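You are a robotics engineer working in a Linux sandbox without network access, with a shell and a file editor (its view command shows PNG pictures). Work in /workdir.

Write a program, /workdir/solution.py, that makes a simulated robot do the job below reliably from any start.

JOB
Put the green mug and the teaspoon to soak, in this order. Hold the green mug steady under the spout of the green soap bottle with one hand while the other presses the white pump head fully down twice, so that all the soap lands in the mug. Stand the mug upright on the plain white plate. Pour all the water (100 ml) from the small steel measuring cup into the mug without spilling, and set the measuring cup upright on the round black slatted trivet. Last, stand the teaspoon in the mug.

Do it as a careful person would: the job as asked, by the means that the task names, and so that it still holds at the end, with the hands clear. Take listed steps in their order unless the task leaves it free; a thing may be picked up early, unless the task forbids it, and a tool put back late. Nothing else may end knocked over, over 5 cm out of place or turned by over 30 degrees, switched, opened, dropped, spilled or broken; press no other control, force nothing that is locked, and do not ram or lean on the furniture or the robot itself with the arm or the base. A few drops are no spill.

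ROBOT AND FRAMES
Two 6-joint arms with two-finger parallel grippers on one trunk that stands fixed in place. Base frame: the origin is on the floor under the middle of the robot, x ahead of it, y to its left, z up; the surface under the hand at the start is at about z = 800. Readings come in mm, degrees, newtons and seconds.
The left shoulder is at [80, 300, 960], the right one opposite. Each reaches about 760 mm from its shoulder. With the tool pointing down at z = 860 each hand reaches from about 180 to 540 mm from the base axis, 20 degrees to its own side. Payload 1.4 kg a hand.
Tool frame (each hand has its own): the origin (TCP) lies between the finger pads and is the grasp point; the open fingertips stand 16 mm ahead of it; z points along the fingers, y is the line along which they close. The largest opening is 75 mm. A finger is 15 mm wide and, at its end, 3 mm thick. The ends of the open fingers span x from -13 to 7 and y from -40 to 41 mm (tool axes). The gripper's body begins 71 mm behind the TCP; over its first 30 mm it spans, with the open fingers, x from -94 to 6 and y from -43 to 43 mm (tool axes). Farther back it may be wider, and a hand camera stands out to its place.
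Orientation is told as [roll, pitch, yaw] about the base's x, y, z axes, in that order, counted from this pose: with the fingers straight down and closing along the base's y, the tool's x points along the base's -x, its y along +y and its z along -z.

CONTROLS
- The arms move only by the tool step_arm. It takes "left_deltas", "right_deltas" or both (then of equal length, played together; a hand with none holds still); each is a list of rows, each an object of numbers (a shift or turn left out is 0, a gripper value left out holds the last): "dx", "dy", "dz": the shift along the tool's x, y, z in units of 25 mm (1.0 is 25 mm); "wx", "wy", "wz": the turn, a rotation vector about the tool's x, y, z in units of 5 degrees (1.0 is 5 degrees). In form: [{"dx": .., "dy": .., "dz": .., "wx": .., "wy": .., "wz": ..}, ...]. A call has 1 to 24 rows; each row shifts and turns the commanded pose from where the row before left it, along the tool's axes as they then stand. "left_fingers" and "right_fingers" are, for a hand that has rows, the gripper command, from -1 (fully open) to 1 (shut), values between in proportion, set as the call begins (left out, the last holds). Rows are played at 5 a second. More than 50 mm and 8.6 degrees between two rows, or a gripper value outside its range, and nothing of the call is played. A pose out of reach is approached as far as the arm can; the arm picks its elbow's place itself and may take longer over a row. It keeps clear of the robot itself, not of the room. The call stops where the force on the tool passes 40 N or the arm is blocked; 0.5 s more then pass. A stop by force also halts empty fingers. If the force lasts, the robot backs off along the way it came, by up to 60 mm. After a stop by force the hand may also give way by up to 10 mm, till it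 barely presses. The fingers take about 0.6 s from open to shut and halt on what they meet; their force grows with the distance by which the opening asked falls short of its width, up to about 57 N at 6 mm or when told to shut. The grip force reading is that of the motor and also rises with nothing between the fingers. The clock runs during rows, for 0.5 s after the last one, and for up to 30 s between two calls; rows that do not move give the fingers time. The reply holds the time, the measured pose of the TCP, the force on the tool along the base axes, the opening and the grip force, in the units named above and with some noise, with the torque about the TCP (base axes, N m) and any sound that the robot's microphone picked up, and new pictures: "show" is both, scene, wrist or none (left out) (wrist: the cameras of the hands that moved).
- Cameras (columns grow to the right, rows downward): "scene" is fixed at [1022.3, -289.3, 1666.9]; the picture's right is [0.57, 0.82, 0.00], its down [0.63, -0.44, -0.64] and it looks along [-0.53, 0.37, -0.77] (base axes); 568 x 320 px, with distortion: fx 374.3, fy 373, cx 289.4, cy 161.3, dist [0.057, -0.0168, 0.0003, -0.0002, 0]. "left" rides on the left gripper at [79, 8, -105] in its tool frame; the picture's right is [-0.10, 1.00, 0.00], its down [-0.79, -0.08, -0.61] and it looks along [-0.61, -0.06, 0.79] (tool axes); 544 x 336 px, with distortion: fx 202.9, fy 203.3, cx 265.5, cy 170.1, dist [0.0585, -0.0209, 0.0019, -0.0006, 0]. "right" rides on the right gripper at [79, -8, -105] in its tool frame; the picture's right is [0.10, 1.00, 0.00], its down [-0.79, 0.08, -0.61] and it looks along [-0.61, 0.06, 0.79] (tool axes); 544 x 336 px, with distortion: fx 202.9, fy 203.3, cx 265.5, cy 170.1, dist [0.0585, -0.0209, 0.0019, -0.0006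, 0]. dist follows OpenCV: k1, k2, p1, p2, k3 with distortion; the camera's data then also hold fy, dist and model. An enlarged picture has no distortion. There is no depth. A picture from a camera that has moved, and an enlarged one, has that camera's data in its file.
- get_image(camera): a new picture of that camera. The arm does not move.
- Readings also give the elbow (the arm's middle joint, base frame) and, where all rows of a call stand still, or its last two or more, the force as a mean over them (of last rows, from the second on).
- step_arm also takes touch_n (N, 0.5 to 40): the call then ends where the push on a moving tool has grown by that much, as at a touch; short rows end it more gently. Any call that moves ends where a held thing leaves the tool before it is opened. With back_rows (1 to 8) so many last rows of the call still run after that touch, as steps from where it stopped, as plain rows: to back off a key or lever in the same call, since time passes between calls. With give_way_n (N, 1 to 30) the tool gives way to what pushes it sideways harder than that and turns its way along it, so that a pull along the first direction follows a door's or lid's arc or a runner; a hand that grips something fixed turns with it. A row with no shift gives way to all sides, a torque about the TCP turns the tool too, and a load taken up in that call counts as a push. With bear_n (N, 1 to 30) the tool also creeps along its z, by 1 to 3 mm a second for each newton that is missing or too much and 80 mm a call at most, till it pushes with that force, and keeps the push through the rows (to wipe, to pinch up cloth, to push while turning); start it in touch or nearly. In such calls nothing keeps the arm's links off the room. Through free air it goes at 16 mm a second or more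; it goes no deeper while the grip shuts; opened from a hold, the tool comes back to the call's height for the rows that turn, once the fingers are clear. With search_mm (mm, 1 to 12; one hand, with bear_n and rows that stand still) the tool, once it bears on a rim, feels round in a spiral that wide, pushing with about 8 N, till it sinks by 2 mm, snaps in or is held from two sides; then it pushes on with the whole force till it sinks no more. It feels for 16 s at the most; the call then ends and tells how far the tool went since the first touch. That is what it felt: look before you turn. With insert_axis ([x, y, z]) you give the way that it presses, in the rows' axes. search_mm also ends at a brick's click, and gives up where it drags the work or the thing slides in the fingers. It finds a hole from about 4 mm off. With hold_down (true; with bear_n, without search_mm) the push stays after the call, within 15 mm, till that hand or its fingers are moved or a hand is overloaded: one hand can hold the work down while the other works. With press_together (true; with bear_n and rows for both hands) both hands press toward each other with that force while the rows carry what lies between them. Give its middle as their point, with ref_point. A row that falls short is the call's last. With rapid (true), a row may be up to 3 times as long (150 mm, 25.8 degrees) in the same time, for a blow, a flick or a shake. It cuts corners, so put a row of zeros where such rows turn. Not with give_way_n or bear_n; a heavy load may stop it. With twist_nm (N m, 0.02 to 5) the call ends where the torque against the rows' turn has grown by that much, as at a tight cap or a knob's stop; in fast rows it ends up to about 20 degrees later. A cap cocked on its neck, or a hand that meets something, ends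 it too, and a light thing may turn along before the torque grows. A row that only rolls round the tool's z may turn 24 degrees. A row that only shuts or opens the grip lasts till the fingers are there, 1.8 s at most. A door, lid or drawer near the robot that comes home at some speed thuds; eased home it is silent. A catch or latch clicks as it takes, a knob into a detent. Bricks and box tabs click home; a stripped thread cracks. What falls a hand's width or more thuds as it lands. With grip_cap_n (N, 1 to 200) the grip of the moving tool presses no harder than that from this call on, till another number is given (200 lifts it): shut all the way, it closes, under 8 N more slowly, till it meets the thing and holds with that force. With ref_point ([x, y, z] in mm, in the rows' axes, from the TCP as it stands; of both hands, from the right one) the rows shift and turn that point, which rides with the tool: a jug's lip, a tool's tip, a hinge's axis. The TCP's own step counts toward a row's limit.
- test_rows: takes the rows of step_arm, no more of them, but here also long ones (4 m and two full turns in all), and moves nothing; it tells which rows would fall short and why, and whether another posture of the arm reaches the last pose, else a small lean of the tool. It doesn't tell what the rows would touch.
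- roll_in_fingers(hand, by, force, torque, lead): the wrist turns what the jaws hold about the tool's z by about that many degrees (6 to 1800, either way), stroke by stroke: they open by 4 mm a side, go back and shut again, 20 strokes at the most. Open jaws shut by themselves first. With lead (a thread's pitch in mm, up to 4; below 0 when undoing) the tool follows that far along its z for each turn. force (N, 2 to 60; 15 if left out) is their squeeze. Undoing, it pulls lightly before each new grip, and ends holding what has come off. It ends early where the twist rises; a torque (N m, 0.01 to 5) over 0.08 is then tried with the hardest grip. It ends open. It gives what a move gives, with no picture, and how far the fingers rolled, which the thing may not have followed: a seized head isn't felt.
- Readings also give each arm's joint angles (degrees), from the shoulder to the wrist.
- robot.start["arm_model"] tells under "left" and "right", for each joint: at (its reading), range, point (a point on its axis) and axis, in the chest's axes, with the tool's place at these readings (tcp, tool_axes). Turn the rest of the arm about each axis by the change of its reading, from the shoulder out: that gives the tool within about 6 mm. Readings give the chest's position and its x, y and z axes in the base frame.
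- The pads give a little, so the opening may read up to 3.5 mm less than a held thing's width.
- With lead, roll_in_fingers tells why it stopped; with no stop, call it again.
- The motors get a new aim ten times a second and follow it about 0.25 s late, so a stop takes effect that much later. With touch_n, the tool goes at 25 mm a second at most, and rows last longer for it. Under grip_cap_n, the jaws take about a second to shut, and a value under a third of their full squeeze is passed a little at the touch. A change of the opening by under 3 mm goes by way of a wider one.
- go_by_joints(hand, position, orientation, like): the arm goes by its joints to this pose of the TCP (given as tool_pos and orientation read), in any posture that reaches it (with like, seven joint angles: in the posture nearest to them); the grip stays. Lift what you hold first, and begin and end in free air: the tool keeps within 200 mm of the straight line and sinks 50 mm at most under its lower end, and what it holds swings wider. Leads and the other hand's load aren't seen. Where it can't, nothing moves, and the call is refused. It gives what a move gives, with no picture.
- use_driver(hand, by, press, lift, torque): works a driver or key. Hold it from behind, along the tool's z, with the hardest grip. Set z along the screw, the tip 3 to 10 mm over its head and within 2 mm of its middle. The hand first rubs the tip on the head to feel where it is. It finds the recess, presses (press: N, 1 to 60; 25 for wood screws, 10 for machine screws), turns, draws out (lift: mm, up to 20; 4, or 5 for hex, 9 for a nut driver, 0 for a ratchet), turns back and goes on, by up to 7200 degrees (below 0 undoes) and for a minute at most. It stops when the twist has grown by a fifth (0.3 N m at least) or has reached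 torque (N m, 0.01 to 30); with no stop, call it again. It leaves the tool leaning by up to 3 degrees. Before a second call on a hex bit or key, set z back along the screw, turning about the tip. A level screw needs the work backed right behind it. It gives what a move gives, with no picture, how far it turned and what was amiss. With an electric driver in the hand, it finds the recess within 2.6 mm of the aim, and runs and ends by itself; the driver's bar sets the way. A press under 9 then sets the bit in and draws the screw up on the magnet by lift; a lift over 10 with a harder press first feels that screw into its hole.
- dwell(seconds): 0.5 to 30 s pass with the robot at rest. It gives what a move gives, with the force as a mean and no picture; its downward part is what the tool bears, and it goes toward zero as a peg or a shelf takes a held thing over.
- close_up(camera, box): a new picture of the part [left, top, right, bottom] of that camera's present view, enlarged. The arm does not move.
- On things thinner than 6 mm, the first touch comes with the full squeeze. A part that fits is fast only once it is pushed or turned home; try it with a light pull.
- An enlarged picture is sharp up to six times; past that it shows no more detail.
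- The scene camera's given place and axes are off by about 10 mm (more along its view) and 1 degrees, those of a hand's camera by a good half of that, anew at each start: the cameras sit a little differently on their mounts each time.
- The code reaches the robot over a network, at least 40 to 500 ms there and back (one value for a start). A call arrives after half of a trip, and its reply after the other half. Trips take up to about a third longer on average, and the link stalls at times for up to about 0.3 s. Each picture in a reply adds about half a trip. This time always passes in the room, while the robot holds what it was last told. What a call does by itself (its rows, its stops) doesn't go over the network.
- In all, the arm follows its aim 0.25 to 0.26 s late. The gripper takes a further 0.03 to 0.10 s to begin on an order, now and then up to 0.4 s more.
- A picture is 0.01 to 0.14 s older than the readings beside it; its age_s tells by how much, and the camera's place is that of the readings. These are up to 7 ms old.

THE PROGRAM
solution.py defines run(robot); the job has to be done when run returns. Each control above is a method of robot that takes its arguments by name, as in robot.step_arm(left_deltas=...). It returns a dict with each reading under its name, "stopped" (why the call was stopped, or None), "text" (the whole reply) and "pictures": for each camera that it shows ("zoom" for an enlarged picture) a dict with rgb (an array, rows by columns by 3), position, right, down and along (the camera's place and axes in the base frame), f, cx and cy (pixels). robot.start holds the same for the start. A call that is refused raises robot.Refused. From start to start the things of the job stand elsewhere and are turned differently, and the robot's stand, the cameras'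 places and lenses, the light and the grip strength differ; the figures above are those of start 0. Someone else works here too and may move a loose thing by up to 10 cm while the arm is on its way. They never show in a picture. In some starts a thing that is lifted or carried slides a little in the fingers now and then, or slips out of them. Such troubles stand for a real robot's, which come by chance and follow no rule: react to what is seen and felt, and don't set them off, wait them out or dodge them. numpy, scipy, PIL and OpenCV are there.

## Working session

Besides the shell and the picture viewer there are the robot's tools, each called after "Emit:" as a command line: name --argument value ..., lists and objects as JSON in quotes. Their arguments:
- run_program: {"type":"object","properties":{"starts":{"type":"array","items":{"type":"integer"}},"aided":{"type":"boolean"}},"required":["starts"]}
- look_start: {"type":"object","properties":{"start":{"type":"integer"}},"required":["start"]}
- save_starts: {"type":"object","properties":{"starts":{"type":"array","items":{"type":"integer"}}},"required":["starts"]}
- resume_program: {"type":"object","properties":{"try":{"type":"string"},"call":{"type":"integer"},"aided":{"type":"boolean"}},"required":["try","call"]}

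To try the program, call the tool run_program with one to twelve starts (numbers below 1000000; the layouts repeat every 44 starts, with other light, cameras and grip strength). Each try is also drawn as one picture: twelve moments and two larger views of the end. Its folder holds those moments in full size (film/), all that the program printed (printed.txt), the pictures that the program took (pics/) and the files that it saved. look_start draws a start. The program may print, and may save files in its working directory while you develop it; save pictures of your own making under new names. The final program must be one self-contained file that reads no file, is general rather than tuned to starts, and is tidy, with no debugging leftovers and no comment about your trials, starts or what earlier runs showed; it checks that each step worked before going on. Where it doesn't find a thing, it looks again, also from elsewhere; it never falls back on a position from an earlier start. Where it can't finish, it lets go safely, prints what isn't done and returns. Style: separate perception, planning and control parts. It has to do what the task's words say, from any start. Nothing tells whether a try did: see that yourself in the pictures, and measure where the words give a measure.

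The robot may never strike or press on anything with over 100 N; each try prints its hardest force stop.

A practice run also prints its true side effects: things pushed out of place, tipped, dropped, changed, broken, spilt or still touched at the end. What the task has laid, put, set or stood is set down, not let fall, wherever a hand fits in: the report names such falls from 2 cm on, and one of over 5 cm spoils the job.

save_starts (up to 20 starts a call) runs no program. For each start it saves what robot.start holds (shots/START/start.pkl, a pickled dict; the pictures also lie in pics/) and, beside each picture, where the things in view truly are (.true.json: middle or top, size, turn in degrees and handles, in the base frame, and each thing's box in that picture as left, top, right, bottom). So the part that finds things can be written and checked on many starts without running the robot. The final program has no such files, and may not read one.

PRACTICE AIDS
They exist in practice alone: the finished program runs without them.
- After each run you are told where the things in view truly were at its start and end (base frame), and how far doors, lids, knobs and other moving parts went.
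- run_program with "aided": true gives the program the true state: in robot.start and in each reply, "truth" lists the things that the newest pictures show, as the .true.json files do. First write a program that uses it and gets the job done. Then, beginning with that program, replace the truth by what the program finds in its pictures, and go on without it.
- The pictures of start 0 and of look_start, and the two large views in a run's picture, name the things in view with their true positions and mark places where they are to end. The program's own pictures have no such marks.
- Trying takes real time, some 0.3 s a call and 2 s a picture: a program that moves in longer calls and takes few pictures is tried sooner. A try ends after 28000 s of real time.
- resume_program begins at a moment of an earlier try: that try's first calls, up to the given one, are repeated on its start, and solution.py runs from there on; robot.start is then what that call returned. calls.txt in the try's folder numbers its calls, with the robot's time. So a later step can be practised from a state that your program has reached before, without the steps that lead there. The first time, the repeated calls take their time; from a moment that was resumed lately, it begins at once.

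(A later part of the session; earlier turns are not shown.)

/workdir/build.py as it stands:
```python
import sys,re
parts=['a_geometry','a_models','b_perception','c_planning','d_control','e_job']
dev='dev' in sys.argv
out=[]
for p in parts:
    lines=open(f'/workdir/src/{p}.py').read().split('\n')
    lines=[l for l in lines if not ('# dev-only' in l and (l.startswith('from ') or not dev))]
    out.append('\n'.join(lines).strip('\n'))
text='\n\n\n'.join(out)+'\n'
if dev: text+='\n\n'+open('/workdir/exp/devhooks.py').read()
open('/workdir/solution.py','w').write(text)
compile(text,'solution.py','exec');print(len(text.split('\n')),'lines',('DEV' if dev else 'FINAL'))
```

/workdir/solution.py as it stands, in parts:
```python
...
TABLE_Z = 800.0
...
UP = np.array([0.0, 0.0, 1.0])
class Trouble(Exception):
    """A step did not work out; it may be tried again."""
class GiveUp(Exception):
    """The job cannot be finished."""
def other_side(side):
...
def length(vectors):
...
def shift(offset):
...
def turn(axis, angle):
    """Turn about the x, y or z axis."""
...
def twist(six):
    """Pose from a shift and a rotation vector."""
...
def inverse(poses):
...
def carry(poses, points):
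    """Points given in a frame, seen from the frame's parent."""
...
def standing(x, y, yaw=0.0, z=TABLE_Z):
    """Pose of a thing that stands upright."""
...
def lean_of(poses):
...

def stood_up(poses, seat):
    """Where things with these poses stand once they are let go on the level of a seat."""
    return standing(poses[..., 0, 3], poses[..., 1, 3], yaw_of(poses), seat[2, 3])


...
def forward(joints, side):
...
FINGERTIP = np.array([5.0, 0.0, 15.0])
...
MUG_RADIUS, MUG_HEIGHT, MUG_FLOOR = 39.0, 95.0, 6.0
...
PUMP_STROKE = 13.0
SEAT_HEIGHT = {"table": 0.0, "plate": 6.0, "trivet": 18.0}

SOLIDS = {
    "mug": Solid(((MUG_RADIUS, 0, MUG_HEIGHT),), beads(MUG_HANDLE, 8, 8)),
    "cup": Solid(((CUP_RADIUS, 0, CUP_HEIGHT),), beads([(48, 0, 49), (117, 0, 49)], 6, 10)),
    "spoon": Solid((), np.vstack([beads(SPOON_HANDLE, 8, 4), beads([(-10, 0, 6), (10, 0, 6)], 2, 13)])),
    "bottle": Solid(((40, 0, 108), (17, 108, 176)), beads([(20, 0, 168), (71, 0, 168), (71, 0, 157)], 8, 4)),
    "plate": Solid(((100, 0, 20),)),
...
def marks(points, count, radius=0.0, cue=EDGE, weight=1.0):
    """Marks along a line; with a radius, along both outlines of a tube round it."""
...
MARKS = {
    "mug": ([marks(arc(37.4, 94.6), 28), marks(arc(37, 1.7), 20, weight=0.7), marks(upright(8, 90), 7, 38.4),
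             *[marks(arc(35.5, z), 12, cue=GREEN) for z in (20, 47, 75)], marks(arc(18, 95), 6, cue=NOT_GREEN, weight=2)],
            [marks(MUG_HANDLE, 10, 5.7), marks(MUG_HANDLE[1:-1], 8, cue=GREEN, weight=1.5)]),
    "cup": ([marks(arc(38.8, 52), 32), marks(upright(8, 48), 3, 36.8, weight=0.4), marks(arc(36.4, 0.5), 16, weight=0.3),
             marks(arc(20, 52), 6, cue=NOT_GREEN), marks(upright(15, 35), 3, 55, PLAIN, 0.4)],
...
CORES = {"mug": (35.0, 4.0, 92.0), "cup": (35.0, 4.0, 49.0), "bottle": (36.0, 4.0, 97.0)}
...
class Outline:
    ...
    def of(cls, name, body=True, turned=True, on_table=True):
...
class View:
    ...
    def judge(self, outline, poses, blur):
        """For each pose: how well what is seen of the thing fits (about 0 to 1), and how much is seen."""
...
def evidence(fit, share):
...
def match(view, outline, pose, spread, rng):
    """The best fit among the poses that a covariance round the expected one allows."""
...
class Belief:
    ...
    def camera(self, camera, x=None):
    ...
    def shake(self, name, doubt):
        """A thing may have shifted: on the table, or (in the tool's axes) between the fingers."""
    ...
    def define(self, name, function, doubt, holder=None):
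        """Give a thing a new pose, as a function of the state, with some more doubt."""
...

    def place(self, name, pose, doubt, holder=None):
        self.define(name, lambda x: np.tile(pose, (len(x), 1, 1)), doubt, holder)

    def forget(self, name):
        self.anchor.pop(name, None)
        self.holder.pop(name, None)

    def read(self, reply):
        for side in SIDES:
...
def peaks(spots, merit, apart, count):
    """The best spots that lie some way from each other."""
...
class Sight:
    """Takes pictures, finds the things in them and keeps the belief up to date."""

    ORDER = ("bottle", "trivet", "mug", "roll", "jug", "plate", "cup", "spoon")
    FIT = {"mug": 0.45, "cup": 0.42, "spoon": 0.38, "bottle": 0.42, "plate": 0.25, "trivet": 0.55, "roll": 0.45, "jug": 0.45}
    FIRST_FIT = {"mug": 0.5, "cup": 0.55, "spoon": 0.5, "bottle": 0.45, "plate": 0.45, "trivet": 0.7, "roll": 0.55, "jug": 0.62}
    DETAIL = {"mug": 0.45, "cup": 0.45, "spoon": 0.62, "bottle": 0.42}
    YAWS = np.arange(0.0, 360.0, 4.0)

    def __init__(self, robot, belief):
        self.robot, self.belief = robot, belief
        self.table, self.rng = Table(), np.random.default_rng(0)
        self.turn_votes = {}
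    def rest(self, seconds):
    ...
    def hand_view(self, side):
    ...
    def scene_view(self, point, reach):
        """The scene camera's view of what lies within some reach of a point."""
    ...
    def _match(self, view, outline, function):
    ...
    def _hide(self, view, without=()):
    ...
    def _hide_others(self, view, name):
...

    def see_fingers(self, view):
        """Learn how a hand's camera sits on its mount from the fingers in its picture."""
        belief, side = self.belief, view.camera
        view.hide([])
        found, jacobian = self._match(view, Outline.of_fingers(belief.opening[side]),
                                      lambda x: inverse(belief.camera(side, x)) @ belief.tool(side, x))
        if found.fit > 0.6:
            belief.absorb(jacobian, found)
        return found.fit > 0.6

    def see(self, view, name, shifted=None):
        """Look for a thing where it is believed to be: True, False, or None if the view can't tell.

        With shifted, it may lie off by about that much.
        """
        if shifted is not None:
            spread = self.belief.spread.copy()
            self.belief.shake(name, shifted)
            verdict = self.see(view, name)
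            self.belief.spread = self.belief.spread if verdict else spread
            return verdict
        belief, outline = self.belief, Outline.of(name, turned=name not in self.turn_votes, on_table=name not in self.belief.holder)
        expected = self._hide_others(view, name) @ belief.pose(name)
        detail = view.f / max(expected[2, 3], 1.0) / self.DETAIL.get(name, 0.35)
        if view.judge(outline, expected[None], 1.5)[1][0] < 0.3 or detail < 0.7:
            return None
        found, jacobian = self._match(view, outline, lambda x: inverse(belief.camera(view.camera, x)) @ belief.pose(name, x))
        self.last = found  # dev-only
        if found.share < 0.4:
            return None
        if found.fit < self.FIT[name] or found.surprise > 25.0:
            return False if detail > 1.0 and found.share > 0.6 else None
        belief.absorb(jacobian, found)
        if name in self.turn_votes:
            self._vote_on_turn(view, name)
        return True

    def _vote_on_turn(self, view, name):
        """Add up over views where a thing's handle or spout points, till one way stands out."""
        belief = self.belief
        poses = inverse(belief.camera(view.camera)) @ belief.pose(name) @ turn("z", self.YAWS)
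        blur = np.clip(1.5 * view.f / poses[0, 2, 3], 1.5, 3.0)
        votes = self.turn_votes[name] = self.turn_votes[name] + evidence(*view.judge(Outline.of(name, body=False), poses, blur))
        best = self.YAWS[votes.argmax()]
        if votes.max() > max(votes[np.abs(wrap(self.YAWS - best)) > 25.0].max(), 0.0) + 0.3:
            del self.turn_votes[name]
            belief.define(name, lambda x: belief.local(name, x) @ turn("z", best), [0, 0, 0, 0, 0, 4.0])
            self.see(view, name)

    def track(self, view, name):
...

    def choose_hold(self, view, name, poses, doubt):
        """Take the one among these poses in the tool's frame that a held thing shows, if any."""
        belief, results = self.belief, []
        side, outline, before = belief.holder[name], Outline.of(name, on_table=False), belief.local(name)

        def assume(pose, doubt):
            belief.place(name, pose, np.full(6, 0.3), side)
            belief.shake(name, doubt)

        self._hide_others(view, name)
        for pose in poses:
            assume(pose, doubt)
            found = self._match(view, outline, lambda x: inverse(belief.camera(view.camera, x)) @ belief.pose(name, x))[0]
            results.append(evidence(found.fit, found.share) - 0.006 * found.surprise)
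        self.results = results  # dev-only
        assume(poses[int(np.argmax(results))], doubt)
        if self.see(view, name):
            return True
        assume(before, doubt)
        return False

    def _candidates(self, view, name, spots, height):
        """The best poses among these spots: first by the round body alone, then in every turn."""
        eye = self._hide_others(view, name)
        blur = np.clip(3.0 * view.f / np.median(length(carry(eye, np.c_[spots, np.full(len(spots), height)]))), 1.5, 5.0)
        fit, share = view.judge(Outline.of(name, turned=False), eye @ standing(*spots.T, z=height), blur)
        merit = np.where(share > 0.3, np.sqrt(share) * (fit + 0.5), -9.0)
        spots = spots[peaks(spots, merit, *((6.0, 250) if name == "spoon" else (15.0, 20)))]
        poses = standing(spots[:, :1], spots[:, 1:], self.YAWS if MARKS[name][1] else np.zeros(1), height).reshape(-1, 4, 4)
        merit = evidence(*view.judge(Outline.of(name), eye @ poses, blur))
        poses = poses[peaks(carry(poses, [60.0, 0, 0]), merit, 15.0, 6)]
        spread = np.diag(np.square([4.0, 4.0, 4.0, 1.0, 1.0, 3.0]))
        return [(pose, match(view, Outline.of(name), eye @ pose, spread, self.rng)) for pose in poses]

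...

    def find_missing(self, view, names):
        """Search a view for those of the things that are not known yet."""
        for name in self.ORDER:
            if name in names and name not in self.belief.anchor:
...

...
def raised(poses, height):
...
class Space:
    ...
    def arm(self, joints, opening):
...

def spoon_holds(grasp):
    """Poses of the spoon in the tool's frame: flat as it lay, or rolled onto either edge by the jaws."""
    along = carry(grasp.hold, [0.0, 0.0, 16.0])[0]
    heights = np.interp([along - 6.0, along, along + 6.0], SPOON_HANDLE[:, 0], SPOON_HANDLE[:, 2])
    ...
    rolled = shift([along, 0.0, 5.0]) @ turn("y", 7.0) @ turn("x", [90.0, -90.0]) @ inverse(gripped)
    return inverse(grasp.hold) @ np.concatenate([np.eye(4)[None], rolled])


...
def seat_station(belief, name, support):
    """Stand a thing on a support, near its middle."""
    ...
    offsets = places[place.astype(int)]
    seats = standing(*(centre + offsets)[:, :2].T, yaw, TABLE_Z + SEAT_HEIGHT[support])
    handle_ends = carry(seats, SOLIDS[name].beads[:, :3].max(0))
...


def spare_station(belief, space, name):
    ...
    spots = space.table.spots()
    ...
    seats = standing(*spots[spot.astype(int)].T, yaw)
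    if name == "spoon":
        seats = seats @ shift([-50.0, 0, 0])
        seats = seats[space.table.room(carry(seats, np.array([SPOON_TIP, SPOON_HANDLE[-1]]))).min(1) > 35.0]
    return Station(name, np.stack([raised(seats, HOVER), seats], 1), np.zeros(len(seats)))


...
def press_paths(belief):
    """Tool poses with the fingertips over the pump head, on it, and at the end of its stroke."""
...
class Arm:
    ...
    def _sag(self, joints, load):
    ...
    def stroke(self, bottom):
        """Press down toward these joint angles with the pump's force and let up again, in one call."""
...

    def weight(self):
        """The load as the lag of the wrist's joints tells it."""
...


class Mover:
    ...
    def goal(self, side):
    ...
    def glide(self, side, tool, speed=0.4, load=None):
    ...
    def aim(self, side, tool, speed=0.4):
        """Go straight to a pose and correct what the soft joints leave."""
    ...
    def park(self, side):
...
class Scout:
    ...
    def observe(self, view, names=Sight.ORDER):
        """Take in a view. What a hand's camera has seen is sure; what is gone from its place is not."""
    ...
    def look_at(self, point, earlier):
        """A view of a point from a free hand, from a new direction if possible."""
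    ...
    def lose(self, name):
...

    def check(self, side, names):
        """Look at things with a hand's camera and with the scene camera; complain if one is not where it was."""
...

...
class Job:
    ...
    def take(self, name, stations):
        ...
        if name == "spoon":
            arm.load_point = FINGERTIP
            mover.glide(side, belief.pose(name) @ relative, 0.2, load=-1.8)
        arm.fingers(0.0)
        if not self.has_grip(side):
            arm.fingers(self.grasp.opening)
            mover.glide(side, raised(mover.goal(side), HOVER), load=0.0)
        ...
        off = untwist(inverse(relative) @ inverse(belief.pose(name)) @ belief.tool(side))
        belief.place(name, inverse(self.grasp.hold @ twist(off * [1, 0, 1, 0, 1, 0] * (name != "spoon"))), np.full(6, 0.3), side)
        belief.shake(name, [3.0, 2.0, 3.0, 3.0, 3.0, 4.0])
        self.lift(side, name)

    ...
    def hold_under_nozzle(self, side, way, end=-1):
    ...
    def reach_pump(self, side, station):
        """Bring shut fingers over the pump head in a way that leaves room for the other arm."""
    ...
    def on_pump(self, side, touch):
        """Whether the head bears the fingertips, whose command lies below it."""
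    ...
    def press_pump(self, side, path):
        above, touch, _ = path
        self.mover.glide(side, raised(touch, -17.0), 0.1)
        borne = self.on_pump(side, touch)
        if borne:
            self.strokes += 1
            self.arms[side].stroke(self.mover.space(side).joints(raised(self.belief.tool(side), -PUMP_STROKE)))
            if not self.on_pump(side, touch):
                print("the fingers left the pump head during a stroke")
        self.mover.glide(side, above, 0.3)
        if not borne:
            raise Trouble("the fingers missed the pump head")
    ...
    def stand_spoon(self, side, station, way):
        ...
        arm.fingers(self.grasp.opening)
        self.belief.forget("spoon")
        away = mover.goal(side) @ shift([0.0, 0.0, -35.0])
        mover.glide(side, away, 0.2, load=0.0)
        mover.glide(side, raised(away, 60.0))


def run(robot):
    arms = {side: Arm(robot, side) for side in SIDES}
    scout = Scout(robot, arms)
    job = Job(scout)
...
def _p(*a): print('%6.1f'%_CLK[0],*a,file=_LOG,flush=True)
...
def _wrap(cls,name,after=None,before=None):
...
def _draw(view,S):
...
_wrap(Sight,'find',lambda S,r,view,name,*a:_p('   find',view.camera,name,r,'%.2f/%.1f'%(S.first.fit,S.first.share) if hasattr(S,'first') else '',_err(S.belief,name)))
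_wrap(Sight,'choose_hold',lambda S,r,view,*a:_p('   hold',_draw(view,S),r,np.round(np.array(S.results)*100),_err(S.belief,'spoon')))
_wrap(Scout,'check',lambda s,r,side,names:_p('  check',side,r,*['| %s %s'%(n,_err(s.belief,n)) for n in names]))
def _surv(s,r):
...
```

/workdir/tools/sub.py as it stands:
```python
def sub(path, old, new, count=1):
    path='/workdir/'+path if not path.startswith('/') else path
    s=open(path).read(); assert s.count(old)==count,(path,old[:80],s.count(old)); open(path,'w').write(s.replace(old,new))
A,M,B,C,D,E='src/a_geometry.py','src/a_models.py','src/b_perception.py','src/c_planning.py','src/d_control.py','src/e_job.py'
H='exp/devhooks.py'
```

View /workdir/view/a.png

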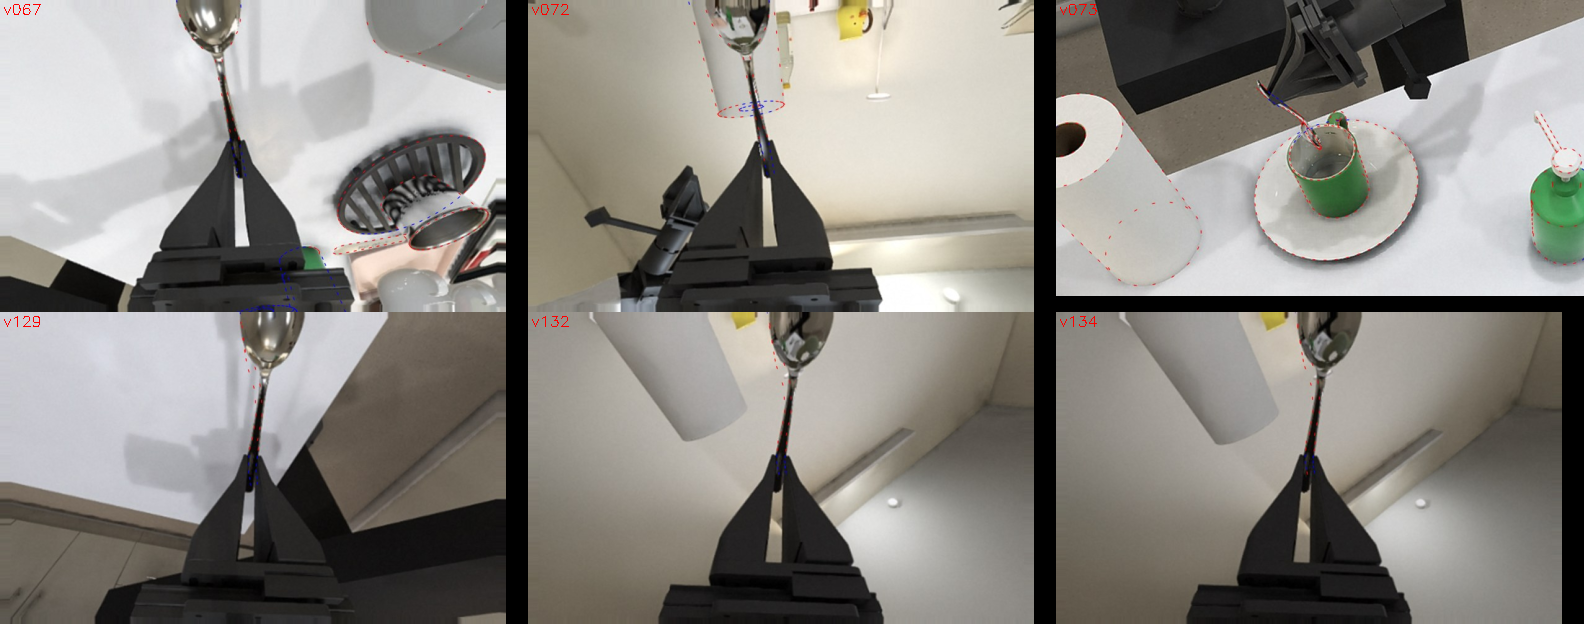

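```bash
cd /workdir
PYTHONPATH=tools python3 - <<'X'
from sub import *
sub(C,'''def spoon_holds(grasp):
    """Poses of the spoon in the tool's frame: flat as it lay, or rolled onto either edge by the jaws."""
''','''def spoon_holds(grasp, width):
    """Poses of the spoon in the tool's frame: flat as it lay or, between narrow jaws, rolled onto either edge."""
    if width > 4.0:
        return inverse(grasp.hold)[None]
''')
sub(C,'''    return inverse(grasp.hold) @ np.concatenate([np.eye(4)[None], rolled])''','''    return inverse(grasp.hold) @ rolled''')
sub(E,'''        if name == "spoon":
            self.sight.choose_hold(self.sight.hand_view(side), name, spoon_holds(self.grasp), [4.0, 1.5, 4.0, 4.0, 7.0, 4.0])
''','''        if name == "spoon":
            views = [self.sight.hand_view(side), self.sight.scene_view(self.belief.pose(name)[:3, 3], 150.0)]
            self.sight.choose_hold(views, name, spoon_holds(self.grasp, self.arms[side].opening), [4.0, 1.5, 4.0, 6.0, 7.0, 6.0])
''')
s=open(B).read()
a=s.index('    def choose_hold(');b=s.index('    def _candidates(')
s=s[:a]+'''    def choose_hold(self, views, name, poses, doubt):
        """Take the one among these poses in the tool's frame that a held thing shows."""
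        belief, merits = self.belief, []
        for pose in poses:
            belief.hold(name, belief.holder[name], pose, doubt)
            found = [self._match_thing(view, name)[0] for view in views]
            merits.append(sum(evidence(one.fit, one.share) - 0.006 * one.surprise for one in found))
        self.results = merits  # dev-only
        belief.hold(name, belief.holder[name], poses[int(np.argmax(merits))], doubt)
        for view in views:
            self.see(view, name)

    def spoon_stands(self, view):
        """Whether the spoon's handle shows over the rim of the mug."""
        mug = self._hide(view, ("mug", "plate")) @ self.belief.pose("mug")
        outline = Outline(marks([(0, 0, -22), (0, 0, 38)], 14, 2.6).astype(np.float32), None)
        around, skew, lean = (grid.ravel() for grid in np.mgrid[:360:3.0, -30:31:15.0, 14:39:6.0])
        poses = mug @ turn("z", around) @ shift([MUG_RADIUS - 6.0, 0.0, MUG_HEIGHT]) @ turn("z", skew) @ turn("y", lean)
        spread = np.diag(np.square([1.5, 1.5, 0.1, 3.0, 3.0, 0.1]))
        best = poses[peaks(poses[:, :3, 3], evidence(*view.judge(outline, poses, 1.5)), 5.0, 6)]
        found = max((match(view, outline, pose, spread, self.rng) for pose in best), key=lambda one: evidence(one.fit, one.share))
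        self.last, self.best = found, best  # dev-only
        return found.fit > 0.55 and found.share > 0.7

    def _ground(self, points):
        """How high over the table a thing would rest at these places."""
        heights = np.zeros(points.shape[:-1])
        for name in PROFILES.keys() & self.belief.anchor.keys():
            heights = np.maximum(heights, np.interp(length((points - self.belief.pose(name)[:3, 3])[..., :2]), *PROFILES[name], right=0.0))
        return heights

    def _resting(self, name, spots, yaws):
        poses = standing(spots[..., 0], spots[..., 1], yaws).reshape(-1, 4, 4)
        if name in CARRIED:
            near, far = (self._ground(carry(poses, [along, 0.0, 0.0])) for along in (0.0, 110.0 * (name == "spoon")))
            poses = poses @ shift(np.outer(near, UP)) @ turn("y", np.degrees(np.arctan2(near - far, 110.0)))
        return poses

'''+s[b:]
a=s.index('    def _candidates(');b=s.index('    def find_missing(')
s=s[:a]+'''    def _candidates(self, view, name, spots):
        """The best poses among these spots: first by the round body alone, then in every turn."""
        eye = self._hide_others(view, name)
        poses = eye @ self._resting(name, spots, 0.0)
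        blur = np.clip(3.0 * view.f / np.median(length(poses[:, :3, 3])), 1.5, 5.0)
        fit, share = view.judge(Outline.of(name, turned=False), poses, blur)
        merit = np.where(share > 0.3, np.sqrt(share) * (fit + 0.5), -9.0)
        spots = spots[peaks(spots, merit, *((6.0, 250) if name == "spoon" else (15.0, 20)))]
        poses = self._resting(name, spots[:, None], self.YAWS if MARKS[name][1] else np.zeros(1))
        merit = evidence(*view.judge(Outline.of(name), eye @ poses, blur))
        poses = poses[peaks(carry(poses, [60.0, 0, 0]), merit, 15.0, 6)]
        spread = np.diag(np.square([4.0, 4.0, 4.0, 1.0, 1.0, 3.0]))
        return [(pose, match(view, Outline.of(name), eye @ pose, spread, self.rng)) for pose in poses]

    def find(self, view, name, spots):
        """Search these spots for a thing; if it is there, the belief has it from now on."""
        belief = self.belief
        for other in set(belief.anchor) - set(belief.holder) - {name}:
            stacked = {name, other} & set(CARRIED) and {name, other} & set(PROFILES)
            if SOLIDS[other].drums and not stacked:
                room = SOLIDS[other].drums[0][0] + (SOLIDS[name].drums[0][0] if SOLIDS[name].drums else 15.0)
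                spots = spots[length(spots - belief.pose(other)[:2, 3]) > room - 12.0]
        if not len(spots):
            return False
        pose, found = max(self._candidates(view, name, spots), key=lambda pair: evidence(pair[1].fit, pair[1].share))
        self.last = self.first = found  # dev-only
        if found.fit < self.FIRST_FIT[name] or found.share < 0.4:
            return False
        rocking = 1.0 + 8.0 * (name == "spoon" and not on_table(pose))
        belief.place(name, pose @ twist(found.step * [1, 1, 0, 0, 0, 1]),
                     [25.0, 25.0, 0.3 * rocking, 0.3 * rocking, 0.3 * rocking, 8.0 if name == "spoon" else 0.1])
        if name in CORES:
            self.turn_votes[name] = np.zeros(len(self.YAWS))
        self.see(view, name)
        return True

'''+s[b:]
open(B,'w').write(s)
sub(B,'''        belief, outline = self.belief, Outline.of(name, turned=name not in self.turn_votes, on_table=name not in self.belief.holder)
        expected = self._hide_others(view, name) @ belief.pose(name)
        detail = view.f / max(expected[2, 3], 1.0) / self.DETAIL.get(name, 0.35)
        if view.judge(outline, expected[None], 1.5)[1][0] < 0.3 or detail < 0.7:
            return None
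        found, jacobian = self._match(view, outline, lambda x: inverse(belief.camera(view.camera, x)) @ belief.pose(name, x))
        self.last = found  # dev-only
        if found.share < 0.4:
            return None
''','''        belief = self.belief
        expected = self._hide_others(view, name) @ belief.pose(name)
        detail = view.f / max(expected[2, 3], 1.0) / self.DETAIL.get(name, 0.35)
        if view.judge(self._outline(name), expected[None], 1.5)[1][0] < 0.25 or detail < 0.7:
            return None
        found, jacobian = self._match_thing(view, name)
        self.last = found  # dev-only
        if found.share < (0.3 if name in belief.holder else 0.4):
            return None
''')
sub(B,'''    def see_fingers(self, view):''','''    def _outline(self, name):
        return Outline.of(name, turned=name not in self.turn_votes, on_table=name not in self.belief.holder and on_table(self.belief.pose(name)))

    def _match_thing(self, view, name):
        self._hide_others(view, name)
        return self._match(view, self._outline(name), lambda x: inverse(self.belief.camera(view.camera, x)) @ self.belief.pose(name, x))

    def see_fingers(self, view):''')
sub(B,'''    def place(self, name, pose, doubt, holder=None):
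        self.define(name, lambda x: np.tile(pose, (len(x), 1, 1)), doubt, holder)
''','''    def place(self, name, pose, doubt, holder=None):
        self.define(name, lambda x: np.tile(pose, (len(x), 1, 1)), doubt, holder)

    def hold(self, name, side, pose, doubt):
        """A hand holds a thing; its pose and the doubt are in the tool's frame."""
        self.place(name, pose, np.full(6, 0.3), side)
        self.shake(name, doubt)
''')
sub(B,'"roll": 0.45, "jug": 0.45}','"roll": 0.33, "jug": 0.33}')
sub(M,'''SEAT_HEIGHT = {"table": 0.0, "plate": 6.0, "trivet": 18.0}
''','''CARRIED = ("mug", "cup", "spoon")
# The upper faces of the supports: radii, and the heights at them.
PROFILES = {"plate": ((0.0, 62.0, 100.0), (6.5, 6.5, 19.0)), "trivet": ((0.0, 90.0), (18.0, 18.0))}
''')
sub(C,'TABLE_Z + SEAT_HEIGHT[support]','TABLE_Z + PROFILES[support][1][0]')
sub(A,'''def stood_up(''','''def on_table(pose):
    return pose[2, 3] < TABLE_Z + 4.0 and lean_of(pose) < 3.0


def stood_up(''')
sub(E,'''        belief.place(name, inverse(self.grasp.hold @ twist(off * [1, 0, 1, 0, 1, 0] * (name != "spoon"))), np.full(6, 0.3), side)
        belief.shake(name, [3.0, 2.0, 3.0, 3.0, 3.0, 4.0])
''','''        hold = self.grasp.hold @ twist(off * [1, 0, 1, 0, 1, 0] * (name != "spoon"))
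        belief.hold(name, side, inverse(hold), [3.0, 2.0, 3.0, 3.0, 3.0, 4.0])
''')
sub(E,'''        self.mover.glide(side, raised(touch, -17.0), 0.1)
        borne = self.on_pump(side, touch)
''','''        arm.load_point = FINGERTIP
        self.mover.glide(side, raised(touch, -1.0), 0.1)
        self.mover.glide(side, raised(touch, -2.0), 0.2, load=-17.0 / arm.softness())
        borne = self.on_pump(side, touch)
''')
sub(E,'''        above, touch, _ = path
''','''        arm, (above, touch, _) = self.arms[side], path
''')
sub(E,'self.arms[side].stroke(','arm.stroke(')
sub(E,'''        self.mover.glide(side, above, 0.3)
        if not borne:''','''        self.mover.glide(side, touch, 0.3, load=0.0)
        self.mover.glide(side, above, 0.3)
        if not borne:''')
sub(D,'''    def weight(self):''','''    def softness(self):
        """How far the load's point sinks for each newton."""
        places = carry(forward(np.array([self.goal, self.goal + self._sag(self.goal, 1.0)]), self.side), self.load_point)
        return places[0, 2] - places[1, 2]

    def weight(self):''')
sub(E,'''        mover.glide(side, raised(away, 60.0))
''','''        mover.glide(side, raised(away, 60.0))
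        mover.park(side)
        if not self.scout.spoon_stands():
            self.scout.last_place["spoon"] = self.belief.pose("mug")[:3, 3]
            raise Trouble("the spoon is not seen in the mug")
''')
sub(E,'''        self.belief.forget("spoon")
''','''        self.scout.lose("spoon")
''')
sub(E,'''    def check(self, side, names):''','''    def spoon_stands(self):
        """Look for the spoon in the mug, from afar and then from near by."""
        mouth, earlier = carry(self.belief.pose("mug"), MUG_HEIGHT * UP), []
        for attempt in range(3):
            view = self.look_at(mouth, earlier) if attempt else self.sight.scene_view(mouth, 130.0)
            if view is not None and self.observe(view).get("mug") and self.sight.spoon_stands(view):
                return True
        return False

    def check(self, side, names):''')
sub(H,"lambda S,r,view,*a:_p('   hold',_draw(view,S),r,","lambda S,r,views,*a:_p('   hold',[_draw(v,S) for v in views],r,")
sub(H,"_wrap(Scout,'check'","""def _ss(S,r,view):
    _p('  spoon_stands',view.camera,r,'%.2f/%.1f'%(S.last.fit,S.last.share));_pk.dump((view.rgb,view.f,view.centre,inverse(S.belief.camera(view.camera))@S.belief.pose('mug')),open('stands%d.pkl'%_N[0],'wb'))
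_wrap(Sight,'spoon_stands',_ss)
_wrap(Scout,'check'""")
X
python3 build.py dev
cat >> solution.py <<'E'

# EXPERIMENT: press with the mug held aside so that the spilt amount measures the strokes
def _dry(self, side, station, way):
    presser = other_side(side)
    self.scout.check(side, ("mug", "bottle"))
    self.hold_under_nozzle(side, way)
    press = self.reach_pump(presser, station())
    self.hold_under_nozzle(side, way, 0)
    self.mover.glide(side, shift(35*self.belief.pose("bottle")[:3,0]) @ self.mover.goal(side))
    while self.strokes < 2:
        for height in (20.0, 9.0):
            self.scout.check(presser, ("mug", "bottle"))
            self.mover.aim(presser, raised(press_paths(self.belief)[0][press, 1], height), 0.3)
        self.press_pump(presser, press_paths(self.belief)[0][press])
    self.sight.rest(3.0)
    raise GiveUp("experiment")
Job.pump_soap=_dry
E
```

```text
2189 lines DEV
```

Emit:
run_program --starts '[2,27,35,42,1,0]' --aided true

```text
start 2: the program ran to its end; ended at 331 s after 186 calls; force stops 0; side effects: spilled 4 ml or g; picture: runs/028_start2/film.png
truly, at the start (base frame, mm): mug middle [635.0, -73.0, 847.0], turned -35.0 degrees; soap pump middle [756.0, 49.0, 965.0], slid to -0.0 (shut 0.0, open 13.0); side plate middle [767.0, -198.0, 810.0], turned 135.0 degrees; measuring cup middle [500.0, 139.0, 826.0], turned 144.0 degrees; trivet middle [771.0, 247.0, 809.0], turned 135.0 degrees; teaspoon middle [535.0, 295.0, 807.0], turned 141.0 degrees; measuring jug middle [658.0, 445.0, 872.0], turned 95.0 degrees; soap bottle middle [764.0, 57.0, 866.0], turned 45.0 degrees
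truly, at the end (base frame, mm): mug middle [534.0, -46.0, 847.0], turned 150.0 degrees; soap pump middle [756.0, 49.0, 965.0], slid to -0.0 (shut 0.0, open 13.0); side plate middle [767.0, -198.0, 810.0], turned 135.0 degrees; measuring cup middle [500.0, 139.0, 826.0], turned 144.0 degrees; trivet middle [771.0, 247.0, 809.0], turned 135.0 degrees; teaspoon middle [535.0, 295.0, 807.0], turned 141.0 degrees
truly, parts that move: soap pump slides from 0 (shut) to 13 (open) mm: -0 at the start, -0 to 2.7 on the way, -0 at the end
Giving up: experiment
Not done: soap in the mug, mug on the plate, water in the mug, measuring cup on the trivet, teaspoon in the mug

start 27: the program ran to its end; ended at 220 s after 134 calls; force stops 0; side effects: spilled 4 ml or g; picture: runs/028_start27/film.png
truly, at the start (base frame, mm): mug middle [591.0, -179.0, 847.0], turned -147.0 degrees; soap pump middle [756.0, -22.0, 965.0], slid to -0.0 (shut 0.0, open 13.0); side plate middle [779.0, -288.0, 810.0], turned -72.0 degrees; measuring cup middle [446.0, 45.0, 826.0], turned -148.0 degrees; trivet middle [771.0, 177.0, 809.0], turned 135.0 degrees; teaspoon middle [566.0, 192.0, 807.0], turned -157.0 degrees; measuring jug middle [658.0, 375.0, 872.0], turned 95.0 degrees
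truly, at the end (base frame, mm): mug middle [356.0, 101.0, 847.0], turned -120.0 degrees; soap pump middle [756.0, -22.0, 965.0], slid to -0.0 (shut 0.0, open 13.0); side plate middle [779.0, -288.0, 810.0], turned -72.0 degrees; measuring cup middle [446.0, 45.0, 826.0], turned -148.0 degrees; trivet middle [771.0, 177.0, 809.0], turned 135.0 degrees; teaspoon middle [566.0, 192.0, 807.0], turned -157.0 degrees
truly, parts that move: soap pump slides from 0 (shut) to 13 (open) mm: -0 at the start, -0 to 2.8 on the way, -0 at the end
Giving up: experiment
Not done: soap in the mug, mug on the plate, water in the mug, measuring cup on the trivet, teaspoon in the mug

start 35: the program ran to its end; ended at 140 s after 77 calls; force stops 0; side effects: none; picture: runs/028_start35/film.png
truly, at the start (base frame, mm): mug middle [580.0, -216.0, 847.0], turned -132.0 degrees; soap pump middle [756.0, -93.0, 965.0], slid to -0.0 (shut 0.0, open 13.0); side plate middle [785.0, -382.0, 810.0], turned -23.0 degrees; measuring cup middle [403.0, -39.0, 826.0], turned 176.0 degrees; trivet middle [815.0, 138.0, 809.0], turned 59.0 degrees; teaspoon middle [531.0, 77.0, 807.0], turned 39.0 degrees; measuring jug middle [658.0, 304.0, 872.0], turned 95.0 degrees; soap bottle middle [764.0, -85.0, 866.0], turned 45.0 degrees
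truly, at the end (base frame, mm): mug middle [580.0, -216.0, 847.0], turned -132.0 degrees; soap pump middle [756.0, -93.0, 965.0], slid to -0.0 (shut 0.0, open 13.0); side plate middle [785.0, -382.0, 810.0], turned -23.0 degrees; measuring cup middle [403.0, -39.0, 826.0], turned 176.0 degrees; trivet middle [815.0, 138.0, 809.0], turned 59.0 degrees; teaspoon middle [531.0, 77.0, 807.0], turned 39.0 degrees
truly, parts that move: soap pump slides from 0 (shut) to 13 (open) mm: -0 at the start, -0 to -0 on the way, -0 at the end
soap in the mug: no hand gets at the mug
soap in the mug: no hand gets at the mug
soap in the mug: no hand gets at the mug
soap in the mug: no hand gets at the mug
soap in the mug: no hand gets at the mug
soap in the mug: no hand gets at the mug
soap in the mug: no hand gets at the mug
soap in the mug: no hand gets at the mug
soap in the mug: no hand gets at the mug
Giving up: no hand gets at the mug
Not done: soap in the mug, mug on the plate, water in the mug, measuring cup on the trivet, teaspoon in the mug

start 42: the program ran to its end; ended at 323 s after 186 calls; force stops 0; side effects: spilled 5 ml or g; picture: runs/028_start42/film.png
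truly, at the start (base frame, mm): mug middle [634.0, -109.0, 847.0], turned 50.0 degrees; soap pump middle [756.0, -22.0, 965.0], slid to -0.0 (shut 0.0, open 13.0); side plate middle [783.0, -306.0, 810.0], turned -39.0 degrees; measuring cup middle [599.0, 17.0, 826.0], turned -139.0 degrees; trivet middle [771.0, 177.0, 809.0], turned 135.0 degrees; teaspoon middle [472.0, 223.0, 807.0], turned 128.0 degrees; measuring jug middle [658.0, 375.0, 872.0], turned 95.0 degrees
truly, at the end (base frame, mm): mug middle [426.0, -18.0, 847.0], turned -120.0 degrees; soap pump middle [756.0, -22.0, 965.0], slid to -0.0 (shut 0.0, open 13.0); side plate middle [783.0, -306.0, 810.0], turned -39.0 degrees; measuring cup middle [638.0, 3.0, 826.0], turned -98.0 degrees; trivet middle [771.0, 177.0, 809.0], turned 135.0 degrees; teaspoon middle [472.0, 223.0, 807.0], turned 128.0 degrees
truly, parts that move: soap pump slides from 0 (shut) to 13 (open) mm: -0 at the start, -0 to 3.1 on the way, -0 at the end
Giving up: experiment
Not done: soap in the mug, mug on the plate, water in the mug, measuring cup on the trivet, teaspoon in the mug

start 1: the program ran to its end; ended at 242 s after 140 calls; force stops 0; side effects: spilled 4 ml or g; picture: runs/028_start1/film.png
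truly, at the start (base frame, mm): mug middle [313.0, -251.0, 847.0], turned 129.0 degrees; soap pump middle [519.0, -250.0, 965.0], slid to -0.0 (shut 0.0, open 13.0); side plate middle [329.0, -475.0, 810.0], turned 24.0 degrees; measuring cup middle [304.0, 42.0, 826.0], turned 138.0 degrees; trivet middle [727.0, -155.0, 809.0], turned 93.0 degrees; teaspoon middle [576.0, 59.0, 807.0], turned -68.0 degrees; soap bottle middle [530.0, -250.0, 866.0], turned 0.0 degrees; small tray middle [717.0, -424.0, 810.0], turned 90.0 degrees; plastic cup middle [723.0, -474.0, 841.0], turned 65.0 degrees; measuring jug middle [730.0, 100.0, 872.0], turned 50.0 degrees; kitchen roll middle [320.0, -700.0, 915.0], turned 90.0 degrees
truly, at the end (base frame, mm): mug middle [464.0, -15.0, 847.0], turned -150.0 degrees; soap pump middle [519.0, -250.0, 965.0], slid to -0.0 (shut 0.0, open 13.0); side plate middle [329.0, -475.0, 810.0], turned 24.0 degrees; measuring cup middle [304.0, 42.0, 826.0], turned 138.0 degrees; trivet middle [727.0, -155.0, 809.0], turned 93.0 degrees; teaspoon middle [576.0, 59.0, 807.0], turned -68.0 degrees; kitchen roll middle [320.0, -700.0, 915.0], turned 90.0 degrees; soap bottle middle [530.0, -250.0, 866.0], turned 0.0 degrees
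truly, parts that move: soap pump slides from 0 (shut) to 13 (open) mm: -0 at the start, -0 to 3.4 on the way, -0 at the end
Giving up: experiment
Not done: soap in the mug, mug on the plate, water in the mug, measuring cup on the trivet, teaspoon in the mug

start 0: the program ran to its end; ended at 239 s after 137 calls; force stops 0; side effects: spilled 4 ml or g; picture: runs/028_start0/film.png
truly, at the start (base frame, mm): mug middle [494.0, 59.0, 847.0], turned 109.0 degrees; soap pump middle [619.0, 50.0, 965.0], slid to -0.0 (shut 0.0, open 13.0); side plate middle [461.0, -190.0, 810.0], turned 28.0 degrees; measuring cup middle [497.0, 198.0, 826.0], turned 165.0 degrees; trivet middle [770.0, 180.0, 809.0], turned 90.0 degrees; teaspoon middle [632.0, 191.0, 807.0], turned -105.0 degrees; kitchen roll middle [420.0, -400.0, 915.0], turned 90.0 degrees; frying pan middle [786.0, -366.0, 840.0], turned 109.0 degrees; soap bottle middle [630.0, 50.0, 866.0], turned 0.0 degrees; plastic cup middle [823.0, -174.0, 841.0], turned 65.0 degrees; small tray middle [817.0, -124.0, 810.0], turned 90.0 degrees; skimmer middle [450.0, -700.0, 809.0], turned 90.0 degrees; measuring jug middle [830.0, 400.0, 872.0], turned 50.0 degrees
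truly, at the end (base frame, mm): mug middle [387.0, 5.0, 847.0], turned 149.0 degrees; soap pump middle [619.0, 50.0, 965.0], slid to -0.0 (shut 0.0, open 13.0); side plate middle [461.0, -190.0, 810.0], turned 28.0 degrees; measuring cup middle [497.0, 198.0, 826.0], turned 165.0 degrees; trivet middle [770.0, 180.0, 809.0], turned 90.0 degrees; teaspoon middle [632.0, 191.0, 807.0], turned -105.0 degrees; kitchen roll middle [420.0, -400.0, 915.0], turned 90.0 degrees
truly, parts that move: soap pump slides from 0 (shut) to 13 (open) mm: -0 at the start, -0 to 2.2 on the way, -0 at the end
Giving up: experiment
Not done: soap in the mug, mug on the plate, water in the mug, measuring cup on the trivet, teaspoon in the mug
```

```bash
cd /workdir; grep "have\|cal\|TROU" runs/028_start35/log.txt | head -12;  grep -v "find\|settled" runs/028_start42/log.txt | cut -c1-190 | awk '/have/{f=1} f' | grep -v "step . [2-5] " | head -64; cd runs; python3 ../tools/grid.py ../view/a.png 2 1 028_start35/table.png 028_start42/table.png
```

```text
  81.8   have bottle [766.5 -80.7] -134 True err[3 4 0] y0 tilt 0/0
  81.8   have trivet [814.8 141.1] 0 True err[0 3 0] y0 tilt 0/0
  81.8   have mug [ 596.1 -201.1] -132 True err[3 1 0] y0 tilt 0/0
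  81.8   have jug [660.8 293.9] 0 True 
  81.8   have plate [ 790.  -379.9] 0 True err[5 2 0] y0 tilt 0/0
  81.8   have cup [447.9 -39.1] 177 True err[1 2 0] y1 tilt 0/0
  81.8   have spoon [568.5 108.4] -140 True err[1 2 0] y0 tilt 0/0
  81.8   cal left [ 0.3 -0.1 -0.   0.9  2.7  1.9] [ 4.5 -1.5  1. ]
  81.8   cal right [-0.3  0.2  0.2  4.3  1.4 -2.6] [19.8 -3.1  1.1]
  81.8 TROUBLE no hand gets at the mug
  88.1 TROUBLE no hand gets at the mug
  94.7 TROUBLE no hand gets at the mug
  81.8   have bottle [763.1 -16.2] -136 True 
  81.8   have trivet [765.4 173.5] 0 True err[-6 -4  0] y0 tilt 0/0
  81.8   have mug [ 621.6 -124.3] 49 True err[ 0 -1  0] y0 tilt 0/0
  81.8   have roll [ 930.1 -485.4] 0 True 
  81.8   have jug [658.6 358.9] 0 True 
  81.8   have plate [ 780.8 -310.1] 0 True err[-2 -4  0] y0 tilt 0/0
  81.8   have cup [630.5  43.5] -139 True err[-1 -2  0] y0 tilt 0/0
  81.8   have spoon [441.1 259.8] -51 True err[-1  0  0] y0 tilt 0/0
  81.8   cal left [-0.  -0.3 -0.2 -1.  -2.6  0.3] [-5.8  5.4  0.3]
  81.8   cal right [-0.2 -0.2 -0.4 -2.7  1.5 -0.4] [-17.1  -4.6   6.4]
  85.1       step r 6 [ 230.  -429.  1129.8] w 34.6 F [0.6 1.2 0.7] 
  85.1     route right 1 gaps [60.  32.2] to [ 18.5  46.8  58.8  36.6 -21.6 -21.1]
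  89.7       step r 19 [ 620.3 -163.4  923.2] w 34.6 F [-5.6 -2.4 -0.7] 
  89.7 PICK mug right 48 [10.4 10.6 10.6]
  91.0    view 10 right bottle:0.50/0.9/6 trivet:?0.83/0.4/0 mug:0.82/0.9/0 roll:0.40/1.0/2 plate:0.70/1.0/1 
  91.0    view 11 scene bottle:0.77/0.9/0 trivet:?0.91/0.2/2 mug:0.91/0.6/0 plate:0.93/0.7/0 cup:0.87/1.0/0 
  91.0   check right {'mug': True} | mug err[0 0 0] y-1 tilt 0/0
  95.0    view 12 right bottle:0.57/0.8/0 trivet:?0.87/0.4/2 mug:0.84/0.9/2 roll:0.41/1.0/0 plate:0.73/1.0/0 
  95.0    view 13 scene bottle:0.76/0.9/0 trivet:?0.91/0.2/2 mug:0.91/0.6/0 plate:0.93/0.7/0 cup:0.91/1.0/0 
  95.0   check right {'mug': True} | mug err[-1  0  1] y0 tilt 0/0
  98.3       step r 7 [ 620.5 -158.6  882.4] w 34.6 F [3.4 1.4 1.1] 
  99.5    view 14 right bottle:0.56/0.6/2 trivet:?0.66/0.4/3 mug:0.72/0.9/2 roll:0.36/1.0/1 plate:0.69/1.0/0 
  99.5    view 15 scene bottle:0.74/0.9/0 mug:0.89/0.5/0 plate:0.93/0.7/0 cup:0.87/1.0/0 
  99.5   check right {'mug': True} | mug err[-1  0  1] y0 tilt 0/0
 105.5       step r 6 [ 621.8 -159.3  883.6] w 6.5 F [0.6 1.  0.2] 
 107.6       step r 7 [ 620.8 -159.4  885.2] w 6.5 F [ 0.   0.4 -4.2] 
 110.0       step r 8 [ 620.3 -160.   926.3] w 6.5 F [-0.9  1.  -5.1] 
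 111.2    view 16 right bottle:0.51/0.5/2 trivet:0.89/0.4/3 mug:0.79/0.8/1 roll:0.42/1.0/0 plate:0.75/1.0/0 cup:?0.73/0.3/0 
 111.2    view 17 scene bottle:0.84/0.8/0 mug:0.82/0.7/2 plate:0.90/0.6/0 cup:0.88/1.0/0 
 111.2   check right {'mug': True} | mug err[-1  0  0] y0 tilt 1/1
 111.2     route right 2 gaps [44. 50.] to [26.6 44.5 57.8 60.  39.3 62. ]
 116.5       step r 11 [ 548.4 -162.1 1077.5] w 6.5 F [ 0.4  0.3 -5.4] 
 121.7       step r 22 [480.2  -8.1 933. ] w 6.5 F [-5.8 -2.6 -4.9] 
 121.7 BROUGHT mug Station () 29 9.8
 122.9    view 18 right trivet:0.70/0.6/2 mug:0.84/0.8/0 jug:0.55/1.0/1 cup:0.79/0.9/1 spoon:0.53/0.7/0 
 122.9    view 19 scene bottle:?0.74/0.3/0 mug:0.78/0.7/2 cup:0.92/0.7/0 spoon:0.70/1.0/0 
 122.9   check right {'mug': True} | mug err[-3  0  0] y0 tilt 2/1
 129.8    view 20 right trivet:0.71/0.5/1 mug:0.81/0.8/1 jug:0.62/1.0/0 cup:0.74/0.9/0 spoon:0.52/0.8/0 
 129.8    view 21 scene bottle:0.72/0.4/0 mug:0.76/0.7/1 cup:0.93/0.8/0 spoon:0.74/1.0/0 
 129.8   check right {'mug': True} | mug err[-4 -1  0] y1 tilt 0/1
 133.0       step r 6 [477.   -2.8 896.6] w 6.5 F [ 2.6  0.3 -1.1] 
 137.1       step r 11 [475.5  -6.8 883.6] w 6.5 F [ 0.1 -1.2  3.7] 
 140.4       step r 6 [475.6  -6.5 881.6] w 34.6 F [0.6 0.1 2.2] 
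 142.8       step r 8 [477.2  -5.2 930.7] w 34.6 F [ 0.4 -1.2 -1.5] 
 144.0    view 22 right trivet:0.70/0.5/1 mug:0.88/0.8/0 jug:0.62/1.0/1 cup:0.81/0.9/0 spoon:0.45/0.9/0 
 144.0    view 23 scene bottle:0.79/0.5/0 mug:0.80/0.9/1 cup:0.89/1.0/0 spoon:0.73/1.0/0 
 144.0   check right {'mug': True} | mug err[-3 -1  0] y0 tilt 0/0
 148.8       step r 6 [477.4  -5.4 930.8] w 44.3 F [ 0.6 -0.2 -0.1] 
 148.8     route right 2 gaps [34.5 21.8] to [ 59.5  43.3  68.4  70.3 -59.8 -89.2]
 153.7       step r 20 [ 384.9   -3.6 1070.7] w 44.3 F [-0.3 -4.2 -3.1] 
 157.0       step r 13 [390.   20.7 921. ] w 44.3 F [-0.5  3.3  1.5] 
 157.0 PICK mug right 2 [ 7.2  9.4 10. ]
 158.2    view 24 right bottle:0.62/0.5/0 trivet:0.73/1.0/2 mug:0.75/1.0/1 plate:?-0.19/0.4/0 cup:F0.31/0.8/0,F0.34/0.8/0,0.46/1.0/0 ['cup']
 158.2    view 25 scene bottle:0.72/0.5/0 mug:0.80/1.0/0 spoon:0.74/1.0/0 ['cup']
 158.2   check right {'mug': True} | mug err[-2  0  1] y0 tilt 0/0
 165.9    view 26 right bottle:?0.38/0.8/0 trivet:0.67/0.6/0 mug:0.72/1.0/0 plate:?-0.37/0.4/2 cup:0.55/1.0/3 ['cup']
 165.9    view 27 scene bottle:0.73/0.5/0 mug:0.80/1.0/0 spoon:0.74/1.0/0 ['cup']
 165.9   check right {'mug': True} | mug err[-3  0  1] y0 tilt 0/0
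 169.0       step r 6 [390.3  24.2 875.1] w 44.3 F [0.1 0.8 0.9] 
 171.4    view 28 right bottle:?0.32/0.5/0 trivet:0.75/0.6/0 mug:0.62/0.8/1 plate:?-0.25/0.4/1 cup:F0.09/1.0/18,F0.32/1.0/18 ['cup']
 171.4    view 29 scene bottle:0.73/0.5/0 mug:0.78/0.9/0 spoon:0.73/1.0/0 ['cup']
 171.4   check right {'mug': True} | mug err[-3  0  0] y0 tilt 0/0
 176.6       step r 6 [389.2  23.9 871.8] w 13.7 F [-1.1 -5.4  0.6] 
 178.7       step r 7 [389.1  23.3 876. ] w 13.7 F [-0.7 -3.7 -3.9] 
```

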